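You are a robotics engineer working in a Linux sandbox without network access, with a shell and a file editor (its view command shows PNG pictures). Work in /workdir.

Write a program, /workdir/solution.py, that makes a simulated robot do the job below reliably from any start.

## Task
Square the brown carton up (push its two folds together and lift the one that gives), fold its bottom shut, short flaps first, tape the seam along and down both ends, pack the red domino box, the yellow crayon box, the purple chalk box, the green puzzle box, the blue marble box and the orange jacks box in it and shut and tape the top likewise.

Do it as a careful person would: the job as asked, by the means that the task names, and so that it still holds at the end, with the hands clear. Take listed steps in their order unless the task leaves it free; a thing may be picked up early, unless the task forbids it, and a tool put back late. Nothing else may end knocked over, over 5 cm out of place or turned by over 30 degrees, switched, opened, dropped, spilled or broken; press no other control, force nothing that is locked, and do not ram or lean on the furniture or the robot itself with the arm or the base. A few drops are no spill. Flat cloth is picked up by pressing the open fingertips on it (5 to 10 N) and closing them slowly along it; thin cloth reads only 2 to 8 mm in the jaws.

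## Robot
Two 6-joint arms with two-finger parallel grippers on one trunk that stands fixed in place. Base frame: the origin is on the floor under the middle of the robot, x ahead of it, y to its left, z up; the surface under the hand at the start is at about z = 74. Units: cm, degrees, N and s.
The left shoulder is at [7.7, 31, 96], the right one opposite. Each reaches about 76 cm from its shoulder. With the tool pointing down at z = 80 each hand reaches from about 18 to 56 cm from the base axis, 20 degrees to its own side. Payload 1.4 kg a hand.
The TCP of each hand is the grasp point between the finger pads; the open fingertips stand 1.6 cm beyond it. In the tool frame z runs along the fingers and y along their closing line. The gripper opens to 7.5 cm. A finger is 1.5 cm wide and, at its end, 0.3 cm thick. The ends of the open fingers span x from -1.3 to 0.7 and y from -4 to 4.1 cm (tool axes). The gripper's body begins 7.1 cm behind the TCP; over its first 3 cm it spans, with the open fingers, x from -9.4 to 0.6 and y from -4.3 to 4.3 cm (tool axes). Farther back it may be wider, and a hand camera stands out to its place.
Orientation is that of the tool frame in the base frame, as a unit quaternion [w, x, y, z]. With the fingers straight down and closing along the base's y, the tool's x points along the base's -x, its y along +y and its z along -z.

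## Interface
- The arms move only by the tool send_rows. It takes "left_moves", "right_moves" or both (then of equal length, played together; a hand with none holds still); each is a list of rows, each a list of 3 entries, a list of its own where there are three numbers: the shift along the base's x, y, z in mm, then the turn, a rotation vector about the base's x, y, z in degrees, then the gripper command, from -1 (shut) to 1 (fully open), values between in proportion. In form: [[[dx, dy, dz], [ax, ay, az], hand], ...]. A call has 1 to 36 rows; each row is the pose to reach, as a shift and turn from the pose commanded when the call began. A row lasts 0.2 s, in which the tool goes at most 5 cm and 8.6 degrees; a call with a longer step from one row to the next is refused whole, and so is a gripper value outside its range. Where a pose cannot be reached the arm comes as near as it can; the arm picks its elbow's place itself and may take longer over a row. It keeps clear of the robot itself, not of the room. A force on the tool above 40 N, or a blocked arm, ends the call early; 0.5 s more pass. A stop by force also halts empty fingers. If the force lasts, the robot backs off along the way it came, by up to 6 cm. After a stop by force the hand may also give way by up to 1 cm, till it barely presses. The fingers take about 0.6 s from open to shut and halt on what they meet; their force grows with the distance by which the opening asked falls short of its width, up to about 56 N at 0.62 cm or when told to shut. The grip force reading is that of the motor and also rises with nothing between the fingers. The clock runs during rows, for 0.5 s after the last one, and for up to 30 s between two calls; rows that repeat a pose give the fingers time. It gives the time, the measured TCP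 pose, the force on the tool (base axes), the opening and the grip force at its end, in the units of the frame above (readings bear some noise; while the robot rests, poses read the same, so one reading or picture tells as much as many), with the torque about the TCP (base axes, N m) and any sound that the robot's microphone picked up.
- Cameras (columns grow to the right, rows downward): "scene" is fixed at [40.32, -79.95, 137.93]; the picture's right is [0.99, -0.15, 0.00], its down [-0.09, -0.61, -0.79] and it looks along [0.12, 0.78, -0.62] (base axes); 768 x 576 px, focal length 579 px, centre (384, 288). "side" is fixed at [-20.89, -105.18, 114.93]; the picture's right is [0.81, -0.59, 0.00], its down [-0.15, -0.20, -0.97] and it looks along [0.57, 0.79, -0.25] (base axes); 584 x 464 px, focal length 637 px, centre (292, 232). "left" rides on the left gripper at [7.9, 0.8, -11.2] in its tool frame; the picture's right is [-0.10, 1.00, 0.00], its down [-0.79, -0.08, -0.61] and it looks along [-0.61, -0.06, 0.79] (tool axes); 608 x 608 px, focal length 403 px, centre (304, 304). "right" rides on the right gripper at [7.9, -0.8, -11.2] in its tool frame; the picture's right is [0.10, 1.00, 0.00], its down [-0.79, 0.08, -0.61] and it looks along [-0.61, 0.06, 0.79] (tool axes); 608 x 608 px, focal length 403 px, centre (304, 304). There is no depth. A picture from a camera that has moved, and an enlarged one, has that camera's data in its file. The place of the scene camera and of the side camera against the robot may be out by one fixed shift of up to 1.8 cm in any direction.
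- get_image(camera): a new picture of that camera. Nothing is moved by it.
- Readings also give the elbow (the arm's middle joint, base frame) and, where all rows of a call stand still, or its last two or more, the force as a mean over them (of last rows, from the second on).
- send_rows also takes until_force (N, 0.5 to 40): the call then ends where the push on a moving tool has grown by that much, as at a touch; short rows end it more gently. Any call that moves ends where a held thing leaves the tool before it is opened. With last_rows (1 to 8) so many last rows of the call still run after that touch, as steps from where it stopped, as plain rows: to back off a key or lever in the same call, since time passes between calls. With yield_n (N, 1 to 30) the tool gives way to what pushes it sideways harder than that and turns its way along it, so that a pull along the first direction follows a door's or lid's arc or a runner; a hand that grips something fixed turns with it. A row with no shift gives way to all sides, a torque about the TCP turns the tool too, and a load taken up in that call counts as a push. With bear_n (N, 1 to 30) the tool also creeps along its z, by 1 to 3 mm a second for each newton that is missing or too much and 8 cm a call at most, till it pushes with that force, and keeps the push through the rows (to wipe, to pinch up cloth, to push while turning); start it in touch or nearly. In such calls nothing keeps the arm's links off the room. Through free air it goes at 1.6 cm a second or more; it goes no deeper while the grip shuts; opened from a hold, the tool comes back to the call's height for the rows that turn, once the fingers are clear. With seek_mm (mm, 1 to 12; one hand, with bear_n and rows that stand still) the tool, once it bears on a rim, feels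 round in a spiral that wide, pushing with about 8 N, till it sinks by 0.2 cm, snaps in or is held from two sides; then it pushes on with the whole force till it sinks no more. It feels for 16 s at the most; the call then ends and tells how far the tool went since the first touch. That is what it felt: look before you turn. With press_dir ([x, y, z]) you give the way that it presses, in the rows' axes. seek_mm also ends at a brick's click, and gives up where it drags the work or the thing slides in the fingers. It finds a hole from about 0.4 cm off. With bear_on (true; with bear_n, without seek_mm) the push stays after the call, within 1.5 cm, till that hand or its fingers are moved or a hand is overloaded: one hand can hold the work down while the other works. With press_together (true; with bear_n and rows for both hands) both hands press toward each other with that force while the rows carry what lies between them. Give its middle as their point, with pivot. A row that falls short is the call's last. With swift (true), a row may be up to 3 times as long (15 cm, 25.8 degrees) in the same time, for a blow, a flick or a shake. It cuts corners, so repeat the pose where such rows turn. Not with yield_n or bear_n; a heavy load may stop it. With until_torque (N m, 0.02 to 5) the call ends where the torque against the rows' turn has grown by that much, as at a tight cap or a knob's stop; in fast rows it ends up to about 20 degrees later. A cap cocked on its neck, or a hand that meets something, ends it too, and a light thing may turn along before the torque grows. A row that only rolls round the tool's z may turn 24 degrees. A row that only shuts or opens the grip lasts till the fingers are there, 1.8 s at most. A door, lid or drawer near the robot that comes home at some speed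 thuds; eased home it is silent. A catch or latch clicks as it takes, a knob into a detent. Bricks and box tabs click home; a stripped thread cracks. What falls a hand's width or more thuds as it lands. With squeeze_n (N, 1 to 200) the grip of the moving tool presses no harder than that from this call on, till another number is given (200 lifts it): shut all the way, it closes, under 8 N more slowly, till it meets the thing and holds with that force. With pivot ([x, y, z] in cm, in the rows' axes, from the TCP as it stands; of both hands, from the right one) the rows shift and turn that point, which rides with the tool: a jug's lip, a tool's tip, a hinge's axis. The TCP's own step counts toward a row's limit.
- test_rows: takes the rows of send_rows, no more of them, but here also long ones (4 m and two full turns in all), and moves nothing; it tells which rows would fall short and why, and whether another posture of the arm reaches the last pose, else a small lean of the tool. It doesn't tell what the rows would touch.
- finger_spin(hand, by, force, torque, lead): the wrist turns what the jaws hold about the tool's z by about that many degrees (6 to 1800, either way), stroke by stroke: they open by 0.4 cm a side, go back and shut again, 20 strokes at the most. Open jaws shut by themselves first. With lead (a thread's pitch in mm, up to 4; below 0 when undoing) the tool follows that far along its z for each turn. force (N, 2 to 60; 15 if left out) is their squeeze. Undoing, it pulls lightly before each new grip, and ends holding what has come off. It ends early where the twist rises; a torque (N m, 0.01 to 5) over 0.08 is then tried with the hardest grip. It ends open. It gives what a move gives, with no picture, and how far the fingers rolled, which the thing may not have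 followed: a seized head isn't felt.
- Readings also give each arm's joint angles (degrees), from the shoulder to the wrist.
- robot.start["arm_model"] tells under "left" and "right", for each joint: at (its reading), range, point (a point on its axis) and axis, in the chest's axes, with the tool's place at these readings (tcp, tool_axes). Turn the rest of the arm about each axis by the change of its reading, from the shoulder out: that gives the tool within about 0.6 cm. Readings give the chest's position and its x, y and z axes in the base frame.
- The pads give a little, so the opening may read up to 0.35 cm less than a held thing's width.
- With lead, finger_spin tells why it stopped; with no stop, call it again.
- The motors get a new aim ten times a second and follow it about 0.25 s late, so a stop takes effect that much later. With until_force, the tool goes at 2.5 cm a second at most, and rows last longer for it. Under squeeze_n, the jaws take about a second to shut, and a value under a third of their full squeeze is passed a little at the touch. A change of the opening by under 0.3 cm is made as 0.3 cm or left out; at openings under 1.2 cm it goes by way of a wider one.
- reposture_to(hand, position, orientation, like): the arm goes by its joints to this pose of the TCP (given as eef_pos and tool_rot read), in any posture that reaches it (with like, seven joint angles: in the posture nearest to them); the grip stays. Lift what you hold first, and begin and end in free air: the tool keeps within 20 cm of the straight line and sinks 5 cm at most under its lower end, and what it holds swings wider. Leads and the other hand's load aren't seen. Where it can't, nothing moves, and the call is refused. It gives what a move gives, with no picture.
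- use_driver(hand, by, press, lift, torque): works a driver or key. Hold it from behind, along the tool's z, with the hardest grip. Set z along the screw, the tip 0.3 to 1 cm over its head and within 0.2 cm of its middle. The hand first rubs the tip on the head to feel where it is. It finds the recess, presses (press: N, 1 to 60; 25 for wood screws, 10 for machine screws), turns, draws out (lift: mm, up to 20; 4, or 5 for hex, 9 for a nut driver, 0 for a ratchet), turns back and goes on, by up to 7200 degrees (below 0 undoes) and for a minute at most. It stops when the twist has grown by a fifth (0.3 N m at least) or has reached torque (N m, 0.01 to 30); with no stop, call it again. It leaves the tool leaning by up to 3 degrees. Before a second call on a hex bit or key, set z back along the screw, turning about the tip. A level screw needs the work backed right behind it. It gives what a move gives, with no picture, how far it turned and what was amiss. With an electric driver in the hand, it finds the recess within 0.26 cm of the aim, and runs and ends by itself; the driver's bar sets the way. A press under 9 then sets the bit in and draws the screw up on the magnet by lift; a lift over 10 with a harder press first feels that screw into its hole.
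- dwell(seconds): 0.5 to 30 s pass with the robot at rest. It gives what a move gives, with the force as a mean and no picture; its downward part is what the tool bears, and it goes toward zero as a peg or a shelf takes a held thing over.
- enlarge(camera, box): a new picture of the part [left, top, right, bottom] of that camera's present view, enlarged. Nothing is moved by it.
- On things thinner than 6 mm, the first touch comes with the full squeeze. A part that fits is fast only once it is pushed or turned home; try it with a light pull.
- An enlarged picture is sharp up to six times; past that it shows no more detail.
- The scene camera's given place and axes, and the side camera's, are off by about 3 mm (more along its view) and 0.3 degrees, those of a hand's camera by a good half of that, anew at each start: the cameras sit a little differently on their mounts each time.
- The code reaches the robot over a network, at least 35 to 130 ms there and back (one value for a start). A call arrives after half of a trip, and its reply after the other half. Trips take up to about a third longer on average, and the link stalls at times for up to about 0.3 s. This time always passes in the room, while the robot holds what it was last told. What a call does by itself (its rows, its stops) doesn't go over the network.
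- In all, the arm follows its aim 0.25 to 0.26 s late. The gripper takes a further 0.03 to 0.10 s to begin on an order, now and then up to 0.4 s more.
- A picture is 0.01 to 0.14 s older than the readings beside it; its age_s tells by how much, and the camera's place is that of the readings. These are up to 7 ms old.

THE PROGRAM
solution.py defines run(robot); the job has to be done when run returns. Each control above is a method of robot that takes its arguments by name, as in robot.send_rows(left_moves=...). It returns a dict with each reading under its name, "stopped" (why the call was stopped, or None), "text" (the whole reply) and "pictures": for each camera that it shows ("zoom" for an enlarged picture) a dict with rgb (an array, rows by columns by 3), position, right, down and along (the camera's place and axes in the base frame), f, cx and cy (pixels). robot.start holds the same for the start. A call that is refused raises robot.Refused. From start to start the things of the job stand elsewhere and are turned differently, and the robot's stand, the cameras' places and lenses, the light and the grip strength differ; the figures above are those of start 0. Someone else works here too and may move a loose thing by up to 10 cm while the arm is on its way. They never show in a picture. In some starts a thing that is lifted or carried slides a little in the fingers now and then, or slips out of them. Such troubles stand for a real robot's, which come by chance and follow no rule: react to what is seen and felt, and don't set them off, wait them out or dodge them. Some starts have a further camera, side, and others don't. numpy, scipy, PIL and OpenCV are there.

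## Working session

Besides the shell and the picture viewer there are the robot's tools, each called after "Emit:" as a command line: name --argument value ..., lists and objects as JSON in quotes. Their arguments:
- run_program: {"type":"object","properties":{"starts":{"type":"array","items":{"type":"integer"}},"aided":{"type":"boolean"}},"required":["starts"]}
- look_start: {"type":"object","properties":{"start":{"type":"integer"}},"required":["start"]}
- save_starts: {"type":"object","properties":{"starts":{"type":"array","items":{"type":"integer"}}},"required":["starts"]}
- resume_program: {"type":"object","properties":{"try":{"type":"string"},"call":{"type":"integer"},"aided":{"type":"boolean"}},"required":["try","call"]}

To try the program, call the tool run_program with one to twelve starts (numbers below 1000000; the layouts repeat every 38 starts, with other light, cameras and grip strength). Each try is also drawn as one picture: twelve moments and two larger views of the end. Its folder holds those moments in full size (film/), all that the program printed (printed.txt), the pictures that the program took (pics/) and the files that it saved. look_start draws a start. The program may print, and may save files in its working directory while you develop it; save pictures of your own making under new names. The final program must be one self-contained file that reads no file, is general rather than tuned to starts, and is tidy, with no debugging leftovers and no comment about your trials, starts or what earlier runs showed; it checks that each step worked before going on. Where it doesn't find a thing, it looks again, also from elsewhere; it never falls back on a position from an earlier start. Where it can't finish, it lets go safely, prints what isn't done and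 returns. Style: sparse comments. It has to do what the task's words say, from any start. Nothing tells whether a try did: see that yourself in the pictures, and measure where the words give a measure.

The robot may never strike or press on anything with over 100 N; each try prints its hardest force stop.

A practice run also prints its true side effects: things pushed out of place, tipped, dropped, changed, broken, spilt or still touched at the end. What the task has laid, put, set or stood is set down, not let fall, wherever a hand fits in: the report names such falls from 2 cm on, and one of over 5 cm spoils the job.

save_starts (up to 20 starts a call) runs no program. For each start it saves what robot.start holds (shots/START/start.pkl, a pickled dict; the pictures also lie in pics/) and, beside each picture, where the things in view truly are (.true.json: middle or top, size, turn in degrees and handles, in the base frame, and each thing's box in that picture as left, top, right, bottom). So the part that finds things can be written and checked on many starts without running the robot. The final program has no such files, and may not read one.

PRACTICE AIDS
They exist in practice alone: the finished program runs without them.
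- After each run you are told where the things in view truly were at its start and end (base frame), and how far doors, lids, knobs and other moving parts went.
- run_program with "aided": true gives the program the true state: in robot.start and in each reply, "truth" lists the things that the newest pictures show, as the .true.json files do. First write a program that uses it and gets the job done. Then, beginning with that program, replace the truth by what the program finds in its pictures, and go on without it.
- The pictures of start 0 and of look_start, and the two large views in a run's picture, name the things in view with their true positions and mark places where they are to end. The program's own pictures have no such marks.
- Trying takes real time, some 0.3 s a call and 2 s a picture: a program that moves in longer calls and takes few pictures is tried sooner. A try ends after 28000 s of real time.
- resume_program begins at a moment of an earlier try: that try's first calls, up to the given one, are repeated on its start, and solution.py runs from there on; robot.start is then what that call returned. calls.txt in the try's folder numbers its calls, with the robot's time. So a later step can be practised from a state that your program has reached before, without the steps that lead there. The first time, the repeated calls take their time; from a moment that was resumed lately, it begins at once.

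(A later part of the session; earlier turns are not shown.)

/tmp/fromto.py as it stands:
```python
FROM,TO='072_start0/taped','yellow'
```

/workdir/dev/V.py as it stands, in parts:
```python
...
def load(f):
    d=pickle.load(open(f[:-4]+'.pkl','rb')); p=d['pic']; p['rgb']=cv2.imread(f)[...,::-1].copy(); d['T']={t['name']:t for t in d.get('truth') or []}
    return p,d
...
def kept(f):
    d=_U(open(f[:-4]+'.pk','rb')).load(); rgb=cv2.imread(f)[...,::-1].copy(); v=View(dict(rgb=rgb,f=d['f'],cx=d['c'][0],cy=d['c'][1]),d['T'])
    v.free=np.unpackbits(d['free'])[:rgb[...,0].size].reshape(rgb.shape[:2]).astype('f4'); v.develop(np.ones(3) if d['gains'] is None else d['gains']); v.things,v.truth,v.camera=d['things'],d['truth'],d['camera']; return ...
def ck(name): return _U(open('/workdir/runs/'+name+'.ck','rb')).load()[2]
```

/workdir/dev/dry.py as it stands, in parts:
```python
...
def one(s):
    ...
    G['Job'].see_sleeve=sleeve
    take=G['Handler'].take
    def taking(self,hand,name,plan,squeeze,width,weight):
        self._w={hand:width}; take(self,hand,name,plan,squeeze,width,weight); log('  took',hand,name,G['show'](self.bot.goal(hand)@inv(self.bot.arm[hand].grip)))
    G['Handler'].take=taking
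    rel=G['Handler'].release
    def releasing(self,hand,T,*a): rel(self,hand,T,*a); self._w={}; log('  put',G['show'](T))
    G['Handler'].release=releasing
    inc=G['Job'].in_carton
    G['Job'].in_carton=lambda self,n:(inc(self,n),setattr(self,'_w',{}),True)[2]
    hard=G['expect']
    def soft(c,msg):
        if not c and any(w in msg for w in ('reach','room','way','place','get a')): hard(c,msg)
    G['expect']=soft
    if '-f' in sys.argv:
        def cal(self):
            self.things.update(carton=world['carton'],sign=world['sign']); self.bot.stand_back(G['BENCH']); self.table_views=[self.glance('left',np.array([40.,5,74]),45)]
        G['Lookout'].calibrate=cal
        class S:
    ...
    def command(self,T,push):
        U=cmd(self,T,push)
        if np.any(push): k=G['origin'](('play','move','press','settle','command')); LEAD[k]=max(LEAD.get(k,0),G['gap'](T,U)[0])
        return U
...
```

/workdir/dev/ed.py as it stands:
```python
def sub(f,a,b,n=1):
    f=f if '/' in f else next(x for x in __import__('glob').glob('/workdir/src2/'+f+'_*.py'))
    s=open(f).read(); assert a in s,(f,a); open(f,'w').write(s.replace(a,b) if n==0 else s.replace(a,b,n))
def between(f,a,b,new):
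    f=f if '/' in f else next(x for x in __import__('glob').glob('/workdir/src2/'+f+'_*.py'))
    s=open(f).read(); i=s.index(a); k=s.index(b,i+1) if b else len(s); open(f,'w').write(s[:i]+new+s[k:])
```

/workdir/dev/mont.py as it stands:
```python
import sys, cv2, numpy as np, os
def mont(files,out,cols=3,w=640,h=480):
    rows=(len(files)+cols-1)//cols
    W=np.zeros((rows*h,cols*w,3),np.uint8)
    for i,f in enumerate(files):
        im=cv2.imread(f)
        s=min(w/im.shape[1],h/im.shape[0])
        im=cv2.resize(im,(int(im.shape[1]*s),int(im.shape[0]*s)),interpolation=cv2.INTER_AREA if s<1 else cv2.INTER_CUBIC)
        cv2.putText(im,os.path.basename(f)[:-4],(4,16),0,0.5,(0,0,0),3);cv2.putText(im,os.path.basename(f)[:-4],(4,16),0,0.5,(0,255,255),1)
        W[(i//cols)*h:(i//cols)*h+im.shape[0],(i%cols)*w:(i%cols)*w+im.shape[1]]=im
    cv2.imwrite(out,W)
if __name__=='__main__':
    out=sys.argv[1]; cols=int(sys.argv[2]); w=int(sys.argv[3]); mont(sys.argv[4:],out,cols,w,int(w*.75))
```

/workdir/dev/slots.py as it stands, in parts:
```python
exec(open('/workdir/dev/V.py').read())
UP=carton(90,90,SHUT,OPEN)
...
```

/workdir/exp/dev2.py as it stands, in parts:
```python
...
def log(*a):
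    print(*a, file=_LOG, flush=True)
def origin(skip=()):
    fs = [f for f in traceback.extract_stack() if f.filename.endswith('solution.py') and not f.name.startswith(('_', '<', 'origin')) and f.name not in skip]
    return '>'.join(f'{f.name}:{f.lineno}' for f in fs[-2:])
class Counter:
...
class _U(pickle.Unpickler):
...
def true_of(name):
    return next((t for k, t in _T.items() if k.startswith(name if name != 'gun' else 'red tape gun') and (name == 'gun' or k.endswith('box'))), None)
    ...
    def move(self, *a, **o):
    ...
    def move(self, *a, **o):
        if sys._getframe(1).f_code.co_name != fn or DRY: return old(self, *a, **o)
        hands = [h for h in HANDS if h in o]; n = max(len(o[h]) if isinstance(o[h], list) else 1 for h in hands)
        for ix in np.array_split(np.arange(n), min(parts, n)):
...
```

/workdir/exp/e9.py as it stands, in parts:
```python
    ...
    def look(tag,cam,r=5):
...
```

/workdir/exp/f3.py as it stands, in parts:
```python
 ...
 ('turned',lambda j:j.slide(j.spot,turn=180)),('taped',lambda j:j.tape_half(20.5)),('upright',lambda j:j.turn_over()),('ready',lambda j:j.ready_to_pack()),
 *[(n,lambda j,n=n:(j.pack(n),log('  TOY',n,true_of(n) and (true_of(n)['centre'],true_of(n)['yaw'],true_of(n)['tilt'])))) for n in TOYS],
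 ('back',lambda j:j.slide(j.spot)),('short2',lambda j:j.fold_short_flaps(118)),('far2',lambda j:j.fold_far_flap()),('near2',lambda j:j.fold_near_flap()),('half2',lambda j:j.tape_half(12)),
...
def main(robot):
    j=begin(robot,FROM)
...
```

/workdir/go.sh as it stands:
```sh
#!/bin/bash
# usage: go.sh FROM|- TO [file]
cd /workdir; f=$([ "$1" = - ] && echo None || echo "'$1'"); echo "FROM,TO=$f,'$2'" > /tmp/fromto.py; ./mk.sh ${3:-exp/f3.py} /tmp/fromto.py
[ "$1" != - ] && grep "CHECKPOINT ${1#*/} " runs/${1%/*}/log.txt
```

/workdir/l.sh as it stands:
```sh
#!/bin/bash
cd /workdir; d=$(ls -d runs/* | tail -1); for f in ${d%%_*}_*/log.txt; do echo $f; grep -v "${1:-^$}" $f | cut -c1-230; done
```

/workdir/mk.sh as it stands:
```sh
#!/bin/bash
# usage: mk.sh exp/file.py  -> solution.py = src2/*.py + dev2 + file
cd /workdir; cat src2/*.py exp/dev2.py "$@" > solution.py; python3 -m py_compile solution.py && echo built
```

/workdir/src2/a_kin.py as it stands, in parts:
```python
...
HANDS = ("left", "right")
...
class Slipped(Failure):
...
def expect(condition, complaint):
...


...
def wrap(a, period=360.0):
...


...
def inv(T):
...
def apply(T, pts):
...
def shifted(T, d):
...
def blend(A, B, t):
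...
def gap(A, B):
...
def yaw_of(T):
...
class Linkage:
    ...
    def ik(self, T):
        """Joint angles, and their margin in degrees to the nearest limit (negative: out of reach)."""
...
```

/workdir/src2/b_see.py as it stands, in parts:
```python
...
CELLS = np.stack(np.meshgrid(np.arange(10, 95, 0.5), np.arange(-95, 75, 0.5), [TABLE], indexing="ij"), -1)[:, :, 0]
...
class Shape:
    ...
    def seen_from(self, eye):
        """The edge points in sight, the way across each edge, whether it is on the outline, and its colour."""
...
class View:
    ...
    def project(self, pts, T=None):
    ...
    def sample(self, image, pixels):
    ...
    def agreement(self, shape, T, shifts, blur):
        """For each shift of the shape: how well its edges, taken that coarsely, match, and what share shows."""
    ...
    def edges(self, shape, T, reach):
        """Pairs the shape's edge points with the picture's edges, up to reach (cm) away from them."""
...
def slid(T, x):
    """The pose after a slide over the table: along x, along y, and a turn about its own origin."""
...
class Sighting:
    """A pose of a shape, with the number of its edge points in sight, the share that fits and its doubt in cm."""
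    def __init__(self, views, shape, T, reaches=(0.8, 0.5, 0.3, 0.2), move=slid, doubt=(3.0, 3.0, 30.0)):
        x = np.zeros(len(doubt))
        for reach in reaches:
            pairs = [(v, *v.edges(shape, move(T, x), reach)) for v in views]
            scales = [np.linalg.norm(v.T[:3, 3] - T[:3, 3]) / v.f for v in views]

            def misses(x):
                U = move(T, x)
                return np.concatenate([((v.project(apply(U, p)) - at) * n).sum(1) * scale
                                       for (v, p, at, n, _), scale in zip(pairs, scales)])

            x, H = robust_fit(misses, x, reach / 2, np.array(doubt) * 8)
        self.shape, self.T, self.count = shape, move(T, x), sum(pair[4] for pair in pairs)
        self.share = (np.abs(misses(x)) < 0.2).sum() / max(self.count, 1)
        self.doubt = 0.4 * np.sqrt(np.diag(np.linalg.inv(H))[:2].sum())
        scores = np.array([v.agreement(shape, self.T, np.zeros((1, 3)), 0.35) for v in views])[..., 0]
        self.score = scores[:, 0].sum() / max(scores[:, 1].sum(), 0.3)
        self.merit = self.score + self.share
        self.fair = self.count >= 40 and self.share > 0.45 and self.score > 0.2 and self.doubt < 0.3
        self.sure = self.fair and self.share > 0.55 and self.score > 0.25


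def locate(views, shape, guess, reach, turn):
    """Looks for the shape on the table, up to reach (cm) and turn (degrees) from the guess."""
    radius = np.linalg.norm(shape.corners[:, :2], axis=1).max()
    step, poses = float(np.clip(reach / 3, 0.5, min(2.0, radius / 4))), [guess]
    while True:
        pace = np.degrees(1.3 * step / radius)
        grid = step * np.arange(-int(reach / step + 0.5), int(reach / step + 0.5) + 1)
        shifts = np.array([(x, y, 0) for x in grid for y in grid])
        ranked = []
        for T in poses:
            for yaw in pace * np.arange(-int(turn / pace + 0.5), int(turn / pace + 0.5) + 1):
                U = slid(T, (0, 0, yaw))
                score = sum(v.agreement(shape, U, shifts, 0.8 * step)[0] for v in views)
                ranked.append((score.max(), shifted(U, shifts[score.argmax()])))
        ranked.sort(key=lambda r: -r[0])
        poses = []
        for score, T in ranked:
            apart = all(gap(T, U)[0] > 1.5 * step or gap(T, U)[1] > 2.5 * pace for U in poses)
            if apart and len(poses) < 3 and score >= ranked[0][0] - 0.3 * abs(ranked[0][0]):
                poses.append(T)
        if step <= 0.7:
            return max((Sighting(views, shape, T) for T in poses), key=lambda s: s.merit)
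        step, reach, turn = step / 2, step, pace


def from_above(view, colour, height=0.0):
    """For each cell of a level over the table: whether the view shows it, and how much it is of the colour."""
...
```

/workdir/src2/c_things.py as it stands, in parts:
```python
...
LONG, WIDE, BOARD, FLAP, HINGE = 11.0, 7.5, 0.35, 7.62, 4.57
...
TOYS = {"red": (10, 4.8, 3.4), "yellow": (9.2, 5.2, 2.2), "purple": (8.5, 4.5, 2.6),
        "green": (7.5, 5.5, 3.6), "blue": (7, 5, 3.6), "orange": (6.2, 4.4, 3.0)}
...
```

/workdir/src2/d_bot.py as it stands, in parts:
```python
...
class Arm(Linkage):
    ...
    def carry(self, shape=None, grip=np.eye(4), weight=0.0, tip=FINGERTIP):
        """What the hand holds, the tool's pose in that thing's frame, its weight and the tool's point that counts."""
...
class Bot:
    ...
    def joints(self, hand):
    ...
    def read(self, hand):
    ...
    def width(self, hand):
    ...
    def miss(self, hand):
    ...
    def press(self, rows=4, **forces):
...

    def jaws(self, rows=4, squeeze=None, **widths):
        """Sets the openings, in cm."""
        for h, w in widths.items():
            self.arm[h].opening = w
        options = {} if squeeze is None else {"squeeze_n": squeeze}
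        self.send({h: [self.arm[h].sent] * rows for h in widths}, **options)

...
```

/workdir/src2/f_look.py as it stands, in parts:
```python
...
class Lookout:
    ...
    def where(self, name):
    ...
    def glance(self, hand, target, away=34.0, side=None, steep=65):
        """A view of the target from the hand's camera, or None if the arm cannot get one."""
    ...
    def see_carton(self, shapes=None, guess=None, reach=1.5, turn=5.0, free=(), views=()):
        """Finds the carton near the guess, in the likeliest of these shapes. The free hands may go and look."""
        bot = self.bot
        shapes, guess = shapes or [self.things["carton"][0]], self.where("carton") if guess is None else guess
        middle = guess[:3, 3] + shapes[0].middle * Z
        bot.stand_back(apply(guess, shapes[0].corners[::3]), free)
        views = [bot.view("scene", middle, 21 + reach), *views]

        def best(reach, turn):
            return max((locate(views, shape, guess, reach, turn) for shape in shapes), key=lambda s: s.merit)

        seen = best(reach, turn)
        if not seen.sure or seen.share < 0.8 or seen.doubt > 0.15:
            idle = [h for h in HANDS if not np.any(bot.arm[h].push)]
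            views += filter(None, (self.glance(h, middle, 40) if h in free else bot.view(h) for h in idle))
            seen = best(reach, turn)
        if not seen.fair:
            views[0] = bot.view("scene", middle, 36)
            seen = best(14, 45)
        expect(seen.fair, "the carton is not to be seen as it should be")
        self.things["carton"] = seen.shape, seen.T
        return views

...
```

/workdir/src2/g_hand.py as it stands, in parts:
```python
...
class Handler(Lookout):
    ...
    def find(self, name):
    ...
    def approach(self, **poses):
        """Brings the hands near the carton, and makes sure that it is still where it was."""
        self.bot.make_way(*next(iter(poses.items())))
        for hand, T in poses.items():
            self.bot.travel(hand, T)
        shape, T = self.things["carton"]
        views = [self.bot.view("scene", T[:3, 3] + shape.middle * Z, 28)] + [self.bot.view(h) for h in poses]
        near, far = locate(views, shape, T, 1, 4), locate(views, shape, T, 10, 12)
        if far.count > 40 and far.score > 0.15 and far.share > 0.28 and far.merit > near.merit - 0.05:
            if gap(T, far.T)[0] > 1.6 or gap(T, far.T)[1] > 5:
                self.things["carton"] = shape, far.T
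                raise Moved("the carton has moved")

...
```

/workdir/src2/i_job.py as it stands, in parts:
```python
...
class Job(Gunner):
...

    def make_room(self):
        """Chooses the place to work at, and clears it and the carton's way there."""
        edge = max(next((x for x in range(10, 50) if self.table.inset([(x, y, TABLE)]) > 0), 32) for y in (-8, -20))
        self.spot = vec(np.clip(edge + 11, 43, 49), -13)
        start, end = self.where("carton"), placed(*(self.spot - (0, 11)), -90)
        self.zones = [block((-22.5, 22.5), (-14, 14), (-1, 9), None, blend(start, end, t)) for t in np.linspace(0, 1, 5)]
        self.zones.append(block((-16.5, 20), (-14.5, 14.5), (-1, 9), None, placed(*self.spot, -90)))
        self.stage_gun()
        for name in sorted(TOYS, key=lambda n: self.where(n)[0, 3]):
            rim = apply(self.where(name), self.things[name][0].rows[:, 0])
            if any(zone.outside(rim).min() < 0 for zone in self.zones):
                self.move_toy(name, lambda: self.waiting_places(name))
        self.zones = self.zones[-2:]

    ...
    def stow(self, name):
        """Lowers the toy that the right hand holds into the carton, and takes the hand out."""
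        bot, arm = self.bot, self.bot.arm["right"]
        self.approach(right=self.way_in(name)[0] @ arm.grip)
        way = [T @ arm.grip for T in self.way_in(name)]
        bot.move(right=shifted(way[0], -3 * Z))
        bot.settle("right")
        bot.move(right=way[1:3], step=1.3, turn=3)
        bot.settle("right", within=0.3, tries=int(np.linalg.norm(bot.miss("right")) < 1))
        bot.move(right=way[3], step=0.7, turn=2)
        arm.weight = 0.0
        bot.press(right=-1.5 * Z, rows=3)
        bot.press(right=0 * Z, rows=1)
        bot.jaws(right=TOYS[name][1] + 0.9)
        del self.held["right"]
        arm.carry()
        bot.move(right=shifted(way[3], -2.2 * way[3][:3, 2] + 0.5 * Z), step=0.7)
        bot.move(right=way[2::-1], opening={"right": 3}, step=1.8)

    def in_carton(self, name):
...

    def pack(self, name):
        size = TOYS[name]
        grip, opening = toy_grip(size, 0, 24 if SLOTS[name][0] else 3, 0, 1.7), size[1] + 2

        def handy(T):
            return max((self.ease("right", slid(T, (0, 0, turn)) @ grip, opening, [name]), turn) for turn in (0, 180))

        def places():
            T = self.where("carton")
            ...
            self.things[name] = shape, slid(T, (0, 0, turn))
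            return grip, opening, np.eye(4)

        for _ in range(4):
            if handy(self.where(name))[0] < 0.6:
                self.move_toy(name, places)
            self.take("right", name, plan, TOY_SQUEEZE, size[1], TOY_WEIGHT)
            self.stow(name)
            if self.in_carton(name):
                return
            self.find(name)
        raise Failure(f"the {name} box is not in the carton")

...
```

```bash
cd /workdir; ./l.sh
```

```text
runs/073_start0/log.txt
  see turn_over:1997>tumble:1792 (47.0,-19.0,-90)->(44.9,-18.3,-81) r-180 w90 n792 sh0.72 sc0.64 v3 | [45.0, -19.0, 74.2] yaw 99.0 tilt 0 wall 87.4 bbf=90 lbf=90 rbf=90
  see slide:1465>clamp:1444 (45.0,-20.0,-90)->(45.2,-19.5,-91) r-180 w90 n219 sh0.83 sc0.62 v1 | [45.2, -20.6, 74.2] yaw 89.0 tilt 0 wall 87.4 bbf=90 fbf=90 ftf=4 lbf=90 rbf=90
  pinch [-3.19 -9.93 15.53] 6.665192378865418 1.385219023645588
  see turn_over:1999>set_on_end:1829 (42.0,-20.0,-90)->(42.3,-20.1,-89) r90 w90 n779 sh0.69 sc0.39 v3 | [34.7, -20.9, 78.7] yaw 91.0 tilt 90 wall 87.4 fbf=90 ftf=4 lbf=90 rbf=90
CHECKPOINT upright call 583 t 912.7 real 314
  see slide:1465>clamp:1444 (40.0,-26.0,-90)->(40.3,-26.0,-95) r90 w90 n799 sh0.61 sc0.30 v3 | [32.7, -25.9, 78.7] yaw 85.0 tilt 90 wall 87.4 fbf=90 ftf=4 lbf=90 rbf=90
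CHECKPOINT ready call 607 t 954.4 real 341
  TRUE stow2014 [32.7, -25.9, 78.7] yaw 85.0 tilt 90 wall 87.4 bbf=90 fbf=90 ftf=4
       r [ 40.4 -24.3  92.5] e[-0.1 -0.2  0.2] w4.73
  TRUE stow2016 [32.7, -25.9, 78.7] yaw 85.0 tilt 90 wall 87.4 bbf=90 fbf=90 ftf=4 rbf=90
       r [ 42.4 -21.7  80.5] e[ 0.1 -0.1 -0.8] w4.73
  TRUE stow2018 [32.7, -25.9, 78.7] yaw 85.0 tilt 90 wall 87.4 bbf=90 fbf=90 ftf=4 lbf=90 rbf=90
       r [ 44.2 -21.3  77.9] e[0.4 0.1 0.6] w4.73
  TRUE stow2025 [32.7, -25.9, 78.7] yaw 85.0 tilt 90 wall 87.4 bbf=90 fbf=90 ftf=4 rbf=90
       r [ 43.7 -22.   79.5] e[ 0.7  0.3 -0.1] w5.74
  TRUE stow2026 [32.7, -25.9, 78.7] yaw 85.0 tilt 90 wall 87.4 bbf=90 fbf=90 ftf=4 rbf=90
       r [ 40.9 -23.9  94.6] e[ 0.4  0.2 -0.7] w2.97
  !! FAIL in_carton:2031>see_carton:1061 the carton is not to be seen as it should be
ABORT Failure('the carton is not to be seen as it should be') [('main', 2230), ('<lambda>', 2224), ('pack', 2062), ('in_carton', 2031), ('_seen', 2157), ('see_carton', 1061), ('expect', 41)]
  TRUE abort [32.7, -25.9, 78.7] yaw 85.0 tilt 90 wall 87.4 fbf=90 ftf=4
```

```bash
cd /workdir; ls runs/073_start0/*.png | tail -14 | xargs -n1 basename | tr '\n' ' '; python3 dev/mont.py pics/a.png 4 420 $(ls runs/073_start0/s*.png | tail -12)
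```

```text
s123_take_right.png s124_approach_scene.png s125_approach_right.png s126_stow2014_snap.png s127_stow2016_snap.png s128_stow2018_snap.png s129_stow2025_snap.png s130_stow2026_snap.png s131_in_carton_right.png s132_see_carton_scene.png s133_see_carton_left.png s134_see_carton_right.png s135_see_carton_scene.png s136_abort_snap.png 
```

View /workdir/pics/a.png

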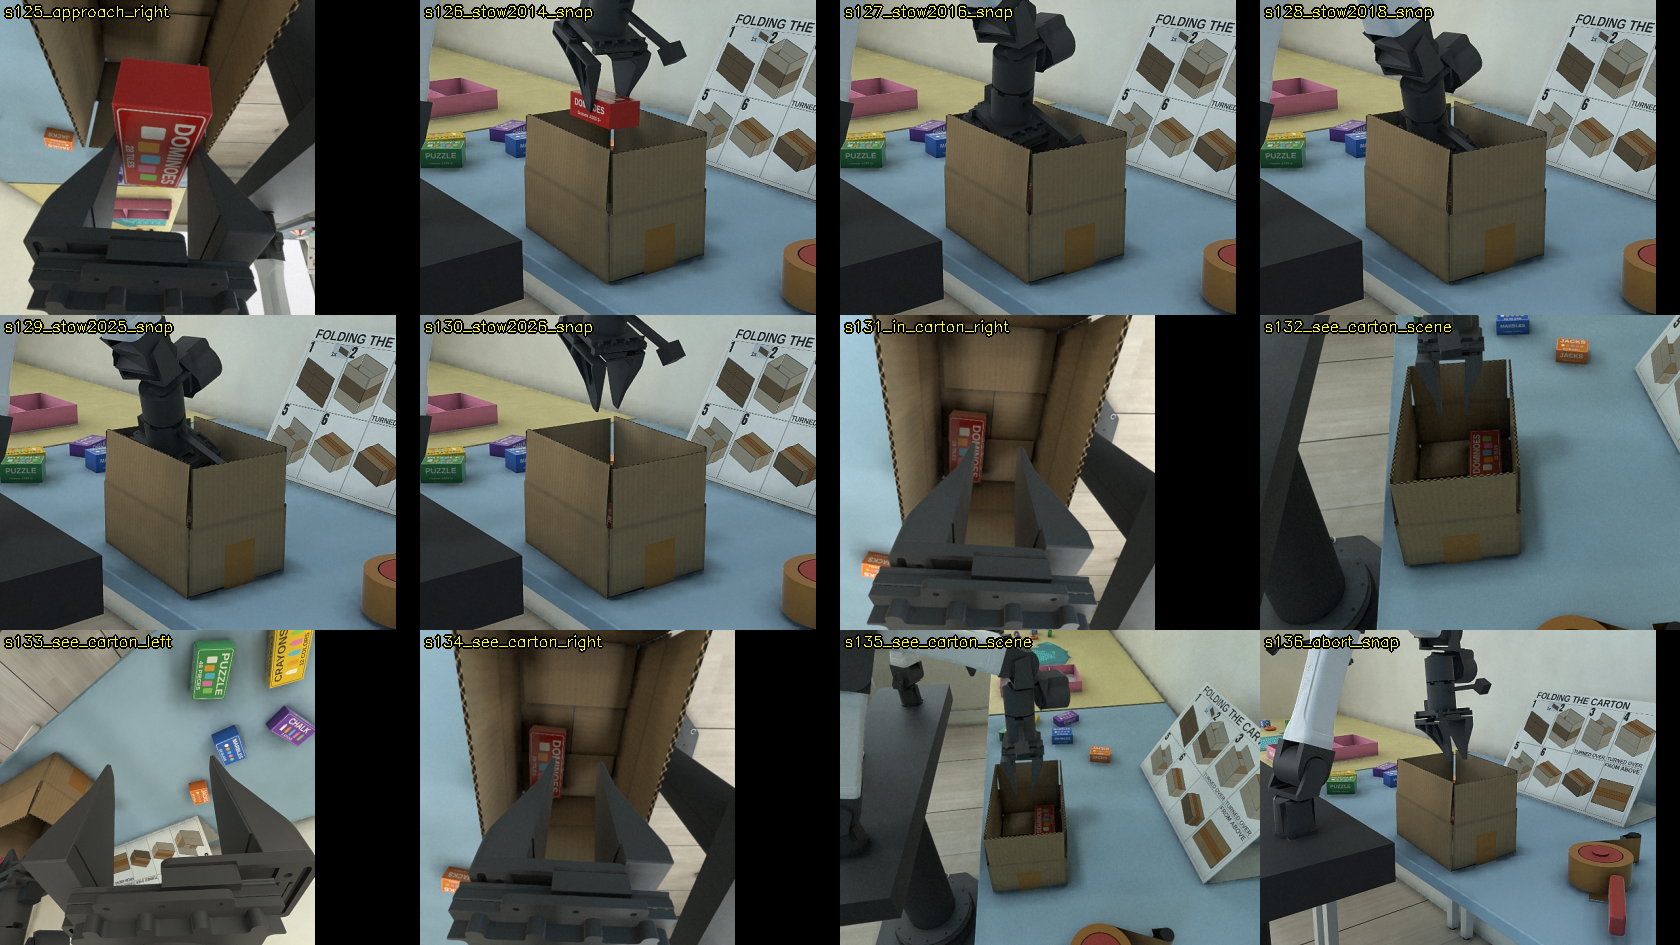

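```bash
cd /workdir; cat > /tmp/acc.py <<'E'
exec(open('/workdir/dev/V.py').read())
fs=[f for r in ('072','073') for f in sorted(glob.glob(f'/workdir/runs/{r}_*/s*_*.png')) if ('see_carton' in f or 'in_carton' in f)]
def stats(v,sh,T):
    p,al,ac,out,_=sh.seen_from(apply(inv(T),v.T[:3,3])); free=v.sample(v.free,v.project(apply(T,p))[None])[0]>.99
    q,at,n,c=v.edges(sh,T,.35); ok={tuple(x.round(3)) for x in q}; hit=np.array([tuple(x.round(3)) in ok for x in p])
    sc,fr=v.agreement(sh,T,np.zeros((1,3)),.35)
    return f'n{free.sum():4d} out{(free&out).sum():4d} all {hit[free].mean():.2f} outl {hit[free&out].mean():.2f} in {hit[free&~out].mean():.2f} sc {sc[0]/max(fr[0],.3):.2f}' if (free&out).sum()>5 else '-'
for f in fs[::2]+fs[-5:]:
    v=kept(f); sh,T=v.things['carton']; s=locate([v],sh,T,2.5,8)
    print(os.path.basename(f)[:24].ljust(24),sh.roll,stats(v,sh,s.T),f'sh {s.share:.2f} d{gap(s.T,T)[0]:.1f}','| wrong',stats(v,sh,Sighting([v],sh,slid(s.T,(2,2.5,8))).T)[14:])
E
python3 /tmp/acc.py 2>&1 | grep -v Warn
```

```text
s065_see_carton_scene.pn -90 n 297 out 287 all 0.87 outl 0.88 in 0.50 sc 0.52 sh 0.74 d0.9 | wrong all 0.19 outl 0.18 in 0.33 sc -0.44
s067_see_carton_right.pn -90 n 257 out 248 all 0.74 outl 0.73 in 1.00 sc 0.20 sh 0.61 d1.0 | wrong all 0.37 outl 0.38 in 0.22 sc -0.08
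s072_see_carton_left.png -90 n 220 out 209 all 0.96 outl 0.96 in 1.00 sc 0.67 sh 0.75 d1.5 | wrong all 0.32 outl 0.33 in 0.00 sc -0.34
s077_see_carton_scene.pn -90 n 353 out 315 all 0.86 outl 0.89 in 0.68 sc 0.29 sh 0.66 d0.2 | wrong all 0.39 outl 0.41 in 0.26 sc -0.21
s079_see_carton_right.pn -90 n 275 out 250 all 0.90 outl 0.90 in 0.92 sc 0.45 sh 0.75 d0.4 | wrong all 0.33 outl 0.33 in 0.23 sc -0.26
s084_see_carton_left.png -90 n 273 out 245 all 0.74 outl 0.77 in 0.46 sc 0.19 sh 0.57 d1.5 | wrong all 0.31 outl 0.31 in 0.29 sc -0.37
s094_see_carton_scene.pn -90 n 309 out 292 all 0.76 outl 0.80 in 0.18 sc 0.41 sh 0.66 d0.3 | wrong all 0.20 outl 0.21 in 0.00 sc -0.45
s096_see_carton_right.pn -90 n 268 out 259 all 0.75 outl 0.74 in 1.00 sc 0.26 sh 0.61 d0.4 | wrong all 0.44 outl 0.44 in 0.44 sc -0.07
s099_see_carton_left.png -90 n 269 out 234 all 0.76 outl 0.80 in 0.49 sc 0.19 sh 0.52 d0.5 | wrong all 0.23 outl 0.22 in 0.26 sc -0.40
s104_see_carton_scene.pn -90 n 356 out 332 all 0.28 outl 0.27 in 0.33 sc -0.28 sh 0.19 d4.3 | wrong all 0.15 outl 0.15 in 0.33 sc -0.52
s105_see_carton_left.png -90 n 218 out 206 all 0.32 outl 0.31 in 0.50 sc -0.15 sh 0.19 d2.6 | wrong all 0.16 outl 0.17 in 0.12 sc -0.44
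s110_see_carton_scene.pn -180 n 219 out 202 all 0.89 outl 0.88 in 1.00 sc 0.62 sh 0.83 d0.6 | wrong all 0.13 outl 0.14 in 0.06 sc -0.47
s114_see_carton_left.png -180 n 228 out 211 all 0.74 outl 0.72 in 1.00 sc 0.39 sh 0.43 d1.8 | wrong all 0.28 outl 0.29 in 0.17 sc -0.35
s119_see_carton_scene.pn 90 n 328 out 287 all 0.92 outl 0.92 in 0.98 sc 0.27 sh 0.73 d0.3 | wrong all 0.44 outl 0.41 in 0.73 sc -0.32
s121_see_carton_right.pn 90 n 226 out 207 all 0.82 outl 0.81 in 1.00 sc 0.35 sh 0.50 d0.6 | wrong all 0.45 outl 0.40 in 1.00 sc -0.17
s132_see_carton_scene.pn 90 n 312 out 271 all 0.89 outl 0.90 in 0.85 sc 0.25 sh 0.70 d0.1 | wrong all 0.45 outl 0.40 in 0.96 sc -0.35
s134_see_carton_right.pn 90 n 151 out 126 all 0.78 outl 0.78 in 0.80 sc -0.04 sh 0.66 d0.2 | wrong all 0.21 outl 0.25 in 0.03 sc -0.34
s131_in_carton_right.png 90 n 138 out 121 all 0.75 outl 0.73 in 0.94 sc -0.10 sh 0.52 d0.5 | wrong all 0.20 outl 0.25 in 0.03 sc -0.36
s132_see_carton_scene.pn 90 n 312 out 271 all 0.89 outl 0.90 in 0.85 sc 0.25 sh 0.70 d0.1 | wrong all 0.45 outl 0.40 in 0.96 sc -0.35
s133_see_carton_left.png 90 n 121 out 104 all 0.83 outl 0.81 in 0.94 sc 0.29 sh 0.50 d1.1 | wrong all 0.30 outl 0.34 in 0.06 sc -0.24
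s134_see_carton_right.pn 90 n 151 out 126 all 0.78 outl 0.78 in 0.80 sc -0.04 sh 0.66 d0.2 | wrong all 0.21 outl 0.25 in 0.03 sc -0.34
s135_see_carton_scene.pn 90 n 310 out 269 all 0.86 outl 0.87 in 0.85 sc 0.20 sh 0.60 d0.1 | wrong all 0.47 outl 0.45 in 0.76 sc -0.37
```

```bash
cd /workdir; python3 - <<'E'
exec(open('dev/ed.py').read())
between('b','        self.fair = self.count >= 40','def locate','''        found = sum(len(v.edges(shape, self.T, 0.35)[0]) for v in views) / max(self.count, 1)
        self.fair = self.count >= 40 and self.doubt < 0.3 and found + self.score > 0.5
        self.sure = self.fair and self.share > 0.55 and self.score > 0.25


''')
sub('f','idle = [h for h in HANDS if not np.any(bot.arm[h].push)]','idle = [h for h in HANDS if not np.any(bot.arm[h].push) and all(v.camera != h for v in views)]')
sub('g','if far.count > 40 and far.score > 0.15 and far.share > 0.28 and far.merit > near.merit - 0.05:','if far.fair and far.merit > near.merit - 0.05:')
E
./go.sh 073_start0/ready short2
```

```text
built
CHECKPOINT ready call 607 t 954.4 real 341
```

Emit:
resume_program --try "073_start0" --call 607 --aided true

```text
start 0: the program ran to its end; ended at 1214 s after 164 calls; force stops 0; side effects: none; picture: runs/074_start0/film.png
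truly, at the start (base frame, cm): brown carton middle [49.4, -17.4, 74.2], turned -98.0 degrees; red domino box middle [37.5, 9.6, 75.7], turned -49.0 degrees; brown carton inside top [45.4, -16.8, 81.8], turned -98.0 degrees; yellow crayon box middle [51.6, 4.5, 75.1], turned -126.0 degrees; purple chalk box middle [56.7, 30.0, 75.3], turned 27.0 degrees; green puzzle box middle [37.5, 21.0, 75.8], turned -34.0 degrees; blue marble box middle [53.7, 18.2, 75.8], turned -5.0 degrees; orange jacks box middle [64.0, 5.9, 75.5], turned -16.0 degrees; brown carton left bottom flap middle [41.9, -12.7, 74.8], turned to 0.0 degrees (shut 90.0, open 0.0); brown carton front bottom flap middle [41.1, -16.2, 74.2], turned to 0.0 degrees (shut 90.0, open 0.0); brown carton left wall middle [49.9, -13.9, 74.8], turned to 2.0 degrees (shut 90.0, open 0.0); brown carton back bottom flap middle [38.9, -31.0, 75.1], turned to 0.0 degrees (shut 90.0, open 0.0); brown carton right bottom flap middle [38.8, -34.5, 74.4], turned to -0.0 degrees (shut 90.0, open 0.0); brown carton back wall middle [47.2, -32.2, 75.1], turned to 178.0 degrees (shut 90.0, open 0.0); brown carton left top flap middle [57.8, -15.0, 74.8], turned to 0.0 degrees (shut 90.0, open 0.0); pink gift tray middle [50.0, 62.8, 76.5], turned -90.0 degrees
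truly, at the end (base frame, cm): brown carton middle [32.7, -25.7, 78.7], turned 85.0 degrees; red domino box middle [44.9, -21.9, 76.4], turned 91.0 degrees; brown carton inside top [40.4, -26.3, 74.8], turned 85.0 degrees; yellow crayon box middle [37.8, -20.8, 75.8], turned -96.0 degrees; purple chalk box middle [38.3, -30.3, 76.0], turned -91.0 degrees; green puzzle box middle [37.5, 21.0, 75.8], turned -34.0 degrees; blue marble box middle [53.7, 18.1, 75.8], turned -5.0 degrees; orange jacks box middle [64.0, 5.9, 75.5], turned -16.0 degrees; brown carton front top flap middle [33.0, -25.7, 87.1], turned to 4.4 degrees (shut 90.0, open 0.0); brown carton back top flap middle [48.0, -26.4, 87.1], turned to 0.8 degrees (shut 90.0, open 0.0); brown carton left top flap middle [39.4, -37.2, 86.7], turned to 0.0 degrees (shut 90.0, open 0.0); brown carton right top flap middle [41.4, -14.9, 86.7], turned to -0.4 degrees (shut 90.0, open 0.0); brown carton back wall middle [48.1, -26.4, 78.7], turned to 92.6 degrees (shut 90.0, open 0.0); brown carton left wall middle [39.4, -37.2, 78.7], turned to 87.4 degrees (shut 90.0, open 0.0); brown carton right wall middle [41.4, -14.9, 78.7], turned to 87.4 degrees (shut 90.0, open 0.0); brown carton front bottom flap middle [36.5, -26.0, 74.2], turned to 90.1 degrees (shut 90.0, open 0.0)
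truly, parts that move: brown carton left bottom flap turns from 90 (shut) to 0 (open) degrees: 0 at the start, 0 to 90 on the way, 89.8 at the end; brown carton front bottom flap turns from 90 (shut) to 0 (open) degrees: 0 at the start, 0 to 90.3 on the way, 90.1 at the end; brown carton left wall turns from 90 (shut) to 0 (open) degrees: 2 at the start, 2 to 87.4 on the way, 87.4 at the end; brown carton back bottom flap turns from 90 (shut) to 0 (open) degrees: 0 at the start, 0 to 90.2 on the way, 90.1 at the end; brown carton right bottom flap turns from 90 (shut) to 0 (open) degrees: -0 at the start, -0 to 90 on the way, 89.8 at the end; brown carton back wall turns from 90 (shut) to 0 (open) degrees: 178 at the start, 92.6 to 178 on the way, 92.6 at the end; brown carton left top flap turns from 90 (shut) to 0 (open) degrees: 0 at the start, 0 to 0 on the way, 0 at the end; brown carton right wall turns from 90 (shut) to 0 (open) degrees: 87.4 at the start, 87.4 to 87.4 on the way, 87.4 at the end
```

```bash
cd /workdir; ./l.sh
```

```text
runs/074_start0/log.txt
  see pack:2063>in_carton:2032 (40.3,-26.0,-95)->(40.2,-25.8,-95) r90 w90 n580 sh0.58 sc0.11 v3 | [32.7, -25.7, 78.7] yaw 85.0 tilt 90 wall 87.4 fbf=90 ftf=4
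  TOY red ([44.1, -21.9, 76.4], 89.0, 0)
CHECKPOINT red call 664 t 1041.8 real 179
  see pack:2063>in_carton:2032 (40.2,-25.8,-95)->(40.3,-26.0,-95) r90 w90 n573 sh0.56 sc0.15 v3 | [32.7, -25.6, 78.7] yaw 85.0 tilt 90 wall 87.4 bbf=90 ftf=4
  TOY yellow ([37.7, -20.8, 75.8], -96.0, 0)
CHECKPOINT yellow call 716 t 1123.2 real 242
  see pack:2063>in_carton:2032 (40.3,-26.0,-95)->(40.2,-26.0,-95) r90 w90 n576 sh0.61 sc0.07 v3 | [32.7, -25.7, 78.7] yaw 85.0 tilt 90 wall 87.4 fbf=90 ftf=4
ABORT KeyError('purple') [('main', 2231), ('<lambda>', 2225), ('pack', 2065), ('find', 1225), ('where', 988)]
  TRUE abort [32.7, -25.7, 78.7] yaw 85.0 tilt 90 wall 87.4 fbf=90 ftf=4
```

```bash
cd /workdir; python3 dev/mont.py pics/a.png 3 500 $(ls runs/074_start0/s*in_carton*.png); cat > /tmp/c.py <<'E'
exec(open('/workdir/dev/V.py').read())
for f,n in zip(sorted(glob.glob('/workdir/runs/074_start0/s*in_carton*.png')),TOYS):
    v=kept(f); T=v.things['carton'][1]; within=(np.abs(apply(inv(T),CELLS)[...,:2])<(LONG,WIDE)).all(-1)
    print(n,v.T[:3,3],{c:round(float(.25*from_above(v,c,4)[1][within].sum()),1) for c in TOYS}, .25*from_above(v,n,4)[0][within].sum())
E
python3 /tmp/c.py
```

```text
red [ 40.66 -33.34 105.99] {'red': 8.9, 'yellow': 0.6, 'purple': 0.0, 'green': 0.0, 'blue': 0.0, 'orange': 12.4} 238.8457
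yellow [ 40.38 -33.24 106.36] {'red': 9.2, 'yellow': 20.7, 'purple': 0.0, 'green': 0.0, 'blue': 0.0, 'orange': 11.2} 242.55762
purple [ 40.36 -33.4  106.14] {'red': 8.2, 'yellow': 25.2, 'purple': 6.8, 'green': 0.0, 'blue': 0.0, 'orange': 11.5} 243.4187
```

View /workdir/pics/a.png

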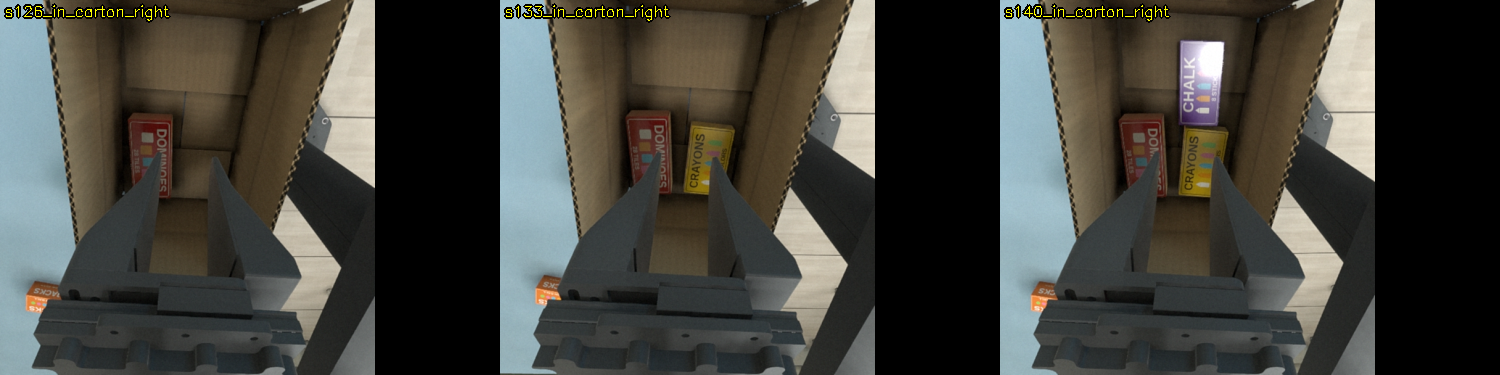

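```bash
cd /workdir; grep -n "stow" runs/074_start0/trace.txt | sed 's/  */ /g; s/\[ /[/g; s/ \]/]/g' | cut -d: -f2- | cut -c1-150 | tail -28
```

```text
651 pack:2062>stow:2017 r [42.3 -21.2 80.8] e[-0. -0.2 -0.9] r1 w4.73
652 stow:2018>settle:749 r [42.1 -21.1 81.2] e[-0.2 -0. -0.5] r1 w4.73
653 pack:2062>stow:2019 r [44. -20.9 78.2] e[0.3 -0.1 0.6] r1 w4.73
654 pack:2062>stow:2021 r [43.6 -21. 77.6] e[-0.2 -0.2 0.] r1 w4.73 p[-0. -0. -2.]
655 pack:2062>stow:2022 r [43.6 -21. 77.6] e[-0.1 -0.2 0.] r1 w4.73
656 stow:2023>jaws:756 r [43.7 -20.9 77.7] e[0. -0.1 0.1] r1 w5.72
657 pack:2062>stow:2026 r [43.6 -21.5 79.8] e[0.6 0.1 -0.2] r1 w5.72
658 pack:2062>stow:2027 r [40.3 -23.4 95.1] e[-0.3 0.1 -0.5] r1 w2.93
702 pack:2062>stow:2015 r [40.3 -23.6 91.4] e[-0.1 0.1 0.1] r1 w5.17
703 pack:2062>stow:2017 r [39.3 -20.6 80.6] e[0.7 0.2 0.2] r1 w5.17
704 stow:2018>settle:749 r [39. -20.8 80.5] e[0.3 0.1 0.1] r0 w5.17
705 pack:2062>stow:2019 r [38.1 -20.4 77.7] e[1. -0.1 1.3] r1 w5.17
706 pack:2062>stow:2021 r [38.1 -20.4 77.7] e[1.1 -0.1 1.3] r1 w5.17 p[-0. -0. -2.]
707 pack:2062>stow:2022 r [38.2 -20.5 77.7] e[1.1 -0.1 1.3] r1 w5.17
708 stow:2023>jaws:756 r [38.2 -20.4 77.7] e[1.1 -0. 1.3] r1 w6.05
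709 pack:2062>stow:2026 r [38. -21.3 78.3] e[0.3 -0. -0.5] r1 w6.05
710 pack:2062>stow:2027 r [40.8 -23.7 93.] e[0.4 0. -1.3] r1 w2.97
753 pack:2062>stow:2015 r [40. -28.1 92.3] e[-0.1 -0.1 0.5] r2 w4.47
754 stow:2016>settle:749 r [39.9 -28.3 91.7] e[-0.2 -0.3 -0.1] r1 w4.47
755 stow:2016>settle:749 r [40. -28.1 91.6] e[-0.1 -0. -0.2] r0 w4.47
756 pack:2062>stow:2017 r [38.9 -30.4 80.4] e[0.7 0.1 -0.3] r1 w4.47
757 stow:2018>settle:749 r [38.2 -30.5 80.5] e[-0. 0.1 -0.2] r1 w4.47
758 pack:2062>stow:2019 r [38.5 -30.6 78.] e[1.8 0.2 1.3] r3 w4.47
759 pack:2062>stow:2021 r [38.9 -30.5 77.8] e[2.1 0.3 1.2] r4 w4.47 p[-0. -0. -2.]
760 pack:2062>stow:2022 r [38.9 -30.5 77.8] e[2.1 0.3 1.2] r4 w4.47
761 stow:2023>jaws:756 r [38.8 -30.5 77.7] e[2. 0.3 1.] r3 w5.37
762 pack:2062>stow:2026 r [37.8 -29.9 78.7] e[0.3 0.1 -0.3] r1 w5.39
763 pack:2062>stow:2027 r [40.3 -28. 93.2] e[0.2 0. -1.6] r1 w3.19
```

```bash
cd /workdir; cat > dev/jn.py <<'E'
exec(open('/workdir/dev/V.py').read())
run,h,a,b=sys.argv[1],sys.argv[2],int(sys.argv[3]),int(sys.argv[4])
f=open(glob.glob(f'/workdir/runs/{run}*/joints.pk')[0],'rb')
while 1:
    try: n,name,k,d=pickle.load(f)
    except EOFError: break
    if a<=n<=b and (h+'_moves' in k): s,q,way,trim,push,w=d[h]; print(n,'q',q.round(0),'sent-q',(s-q).round(1),'way',way.astype(int),'trim',trim.round(1),w)
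E
python3 dev/jn.py 074 right 753 762; grep -n "take" runs/074_start0/trace.txt | sed 's/  */ /g; s/\[ /[/g; s/ \]/]/g' | cut -d: -f2- | cut -c1-150 | tail -9; python3 - <<'E'
exec(open('/workdir/dev/V.py').read())
j=ck('074_start0/yellow'); a=j.bot.arm['right']; print(a.lag,a.offset,a.shift)
E
ls runs/074_start0/s13*.png | xargs -n1 basename | tr '\n' ' '
```

```text
753 q [  8.  20.  91.  77. 115. 108.] sent-q [-1.3  0.9 -2.3  2.6  0.1 -0.9] way [-1  1  1 -1  1  1] trim [0. 0. 0. 0. 0. 0.] 1.2
754 q [  8.  21.  91.  77. 114. 108.] sent-q [-1.3  1.3 -4.1  3.  -1.2 -1.5] way [-1  1 -1  1 -1 -1] trim [-0.7  1.5 -0.4  0.2 -0.5 -0.2] 1.2
755 q [  8.  22.  90.  77. 113. 108.] sent-q [-1.2  1.4 -4.5  3.3 -1.  -1.6] way [-1  1 -1  1 -1 -1] trim [-0.8  2.  -1.5  0.7 -1.4 -0.6] 1.2
756 q [  3.  37.  94.  67. 111. 102.] sent-q [-1.1  0.8 -3.5  4.6 -0.5 -1.3] way [-1  1 -1  1 -1 -1] trim [-0.8  2.  -1.5  0.7 -1.4 -0.6] 1.2
757 q [  3.  37.  94.  68. 112. 102.] sent-q [-0.7  0.6 -1.8  4.2  0.7 -1.3] way [ 1 -1  1  1  1 -1] trim [-0.8  1.9 -1.3  1.9 -1.2 -0.6] 1.2
758 q [  2.  44.  90.  69. 111. 101.] sent-q [-1.2  2.7 -1.7  4.6 -0.5 -1.6] way [-1  1 -1  1 -1 -1] trim [-0.8  1.9 -1.3  1.9 -1.2 -0.6] 1.2
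759 q [  2.  45.  89.  69. 111. 101.] sent-q [-1.3  2.8 -0.7  3.  -0.7 -1.4] way [-1  1 -1  1 -1 -1] trim [-0.8  1.9 -1.3  1.9 -1.2 -0.6] 0.0
760 q [  2.  45.  89.  69. 111. 101.] sent-q [-1.3  2.5 -0.9  4.  -0.5 -1.6] way [-1  1 -1  1 -1 -1] trim [-0.8  1.9 -1.3  1.9 -1.2 -0.6] 0.0
761 q [  2.  45.  89.  70. 111. 101.] sent-q [-1.3  2.1 -0.6  3.7 -0.5 -1.5] way [-1  1 -1  1 -1 -1] trim [-0.8  1.9 -1.3  1.9 -1.2 -0.6] 0.0
762 q [  3.  46.  87.  75. 110. 102.] sent-q [-0.4  0.7 -2.8  4.2 -0.5 -0.4] way [ 1 -1 -1  1 -1  1] trim [-0.8  1.9 -1.3  1.9 -1.2 -0.6] 0.0
738 take:1171>travel:809 r [37.8 -2.5 83.] e[0.2 0.3 0.1] r1 w6.47
739 take:1172>settle:749 r [37.6 -2.9 82.5] e[-0.1 -0.2 -0.4] r0 w6.47
742 pack:2061>take:1181 r [38.5 -2.5 78.8] e[-0.2 -0.2 -0.2] r1 w6.47
743 take:1182>settle:749 r [38.6 -2.1 78.9] e[-0.1 0.1 -0.2] r0 w6.47
744 take:1182>settle:749 r [39.1 -2. 79.2] e[0.4 0.3 0.2] r1 w6.47
745 take:1182>settle:749 r [38.9 -2.2 79.] e[0.2 0. -0.] r1 w6.47
746 pack:2061>take:1183 r [39.2 -2. 75.2] e[-0.1 -0.1 0.] r1 w6.47
747 take:1186>jaws:756 r [39.5 -1.9 75.2] e[0.2 0. 0.1] r1 w4.49
748 pack:2061>take:1191 r [39.4 -2. 77.3] e[0.1 -0.1 -1.4] r1 w4.49
[[-0.48 -0.28 -2.28  1.97  0.09 -0.91]
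 [ 0.15 -0.37 -1.05  2.19  1.57 -0.29]] [ 0.19 -0.16 -0.01 -2.86  0.02 -3.86] [-1.26  0.42  0.19]
s130_take_right.png s131_approach_scene.png s132_approach_right.png s133_in_carton_right.png s134_see_carton_scene.png s135_see_carton_left.png s136_take_left.png s137_take_right.png s138_approach_scene.png s139_approach_right.png 
```

```bash
cd /workdir; python3 - <<'E'
exec(open('dev/ed.py').read())
sub('d','''    def jaws(self''','''    def creep(self, hand, path):
        """In free air, pose by pose: what the joints fall short by at each is added to the next command."""
        arm = self.arm[hand]
        for T in path:
            self.move(**{hand: T}, step=1.4, turn=3.5)
            if np.linalg.norm(self.miss(hand)) < 2.5:
                arm.trim = np.clip(arm.trim + 0.75 * (arm.ik(arm.goal)[0] - self.joints(hand)), -3, 3)

    def jaws(self''')
between('i','        bot.move(right=shifted(way[0], -3 * Z))','    def pack(self','''        bot.creep("right", [blend(a, b, t) for a, b, ts in zip(way, way[1:], ((0.25, 0.6, 1), (1,), (0.4, 0.75))) for t in ts])
        bot.move(right=way[3], step=0.5, turn=2)
        if abs(bot.width("right") - TOYS[name][1]) > 0.6:
            raise Slipped(f"the {name} box has left the hand")
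        arm.weight = 0.0
        bot.press(right=-2 * Z, rows=3)
        bot.press(right=0 * Z, rows=1)
        bot.jaws(right=TOYS[name][1] + 0.9)
        del self.held["right"]
        arm.carry()
        bot.creep("right", [shifted(way[3], -2.2 * way[3][:3, 2] + 0.5 * Z), way[2]])
        bot.move(right=way[1::-1], opening={"right": 1}, step=1.8)
        expect(bot.width("right") < 2, f"the {name} box has come out again")

    def look_inside(self):
        """The toys whose colour the carton shows more of than at the last look."""
        T, before = self.where("carton"), self.inside
        view = self.glance("right", T[:3, 3] + 4 * Z, 29, T[:3, 0], 75)
        self.see_carton(reach=2, views=[view] if view else [])
        if view:
            within = (np.abs(apply(inv(self.where("carton")), CELLS)[..., :2]) < (LONG, WIDE)).all(-1)
            self.inside = {name: 0.25 * from_above(view, name, 4)[1][within].sum() for name in TOYS}
        return [name for name in TOYS if self.inside[name] > before[name] + 3]

''')
sub('i','''            if self.in_carton(name):
                return
            self.find(name)
''','''            log('  inside', self.look_inside(), self.inside)
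            return
''')
sub('i','''    def make_room(self):''','''    inside = dict.fromkeys(TOYS, 0.0)

    def make_room(self):''')
sub('/workdir/dev/dry.py',"    inc=G['Job'].in_carton\n    G['Job'].in_carton=lambda self,n:(inc(self,n),setattr(self,'_w',{}),True)[2]\n","    inc=G['Job'].stow\n    G['Job'].stow=lambda self,n:(inc(self,n),setattr(self,'_w',{}))\n")
sub('/workdir/exp/dev2.py',"def origin(skip=()):\n","def origin(skip=()):\n    skip=(*skip,'creep')\n")
E
sed -i "s/log('  TOY',n,true_of(n) and (true_of(n)\['centre'\],true_of(n)\['yaw'\],true_of(n)\['tilt'\]))/toys(j,n)/" exp/f3.py; cat >> exp/dev2.py <<'E'
def toys(j, n):
    t = true_of(n)
    if t: log('  TOY', n, apply(inv(j.where('carton')), t['centre']).round(1), round(wrap(t['yaw'] - yaw_of(j.where('carton')), 180)), t['tilt'])
E
./go.sh 074_start0/yellow near2
```

```text
built
CHECKPOINT yellow call 716 t 1123.2 real 242
```

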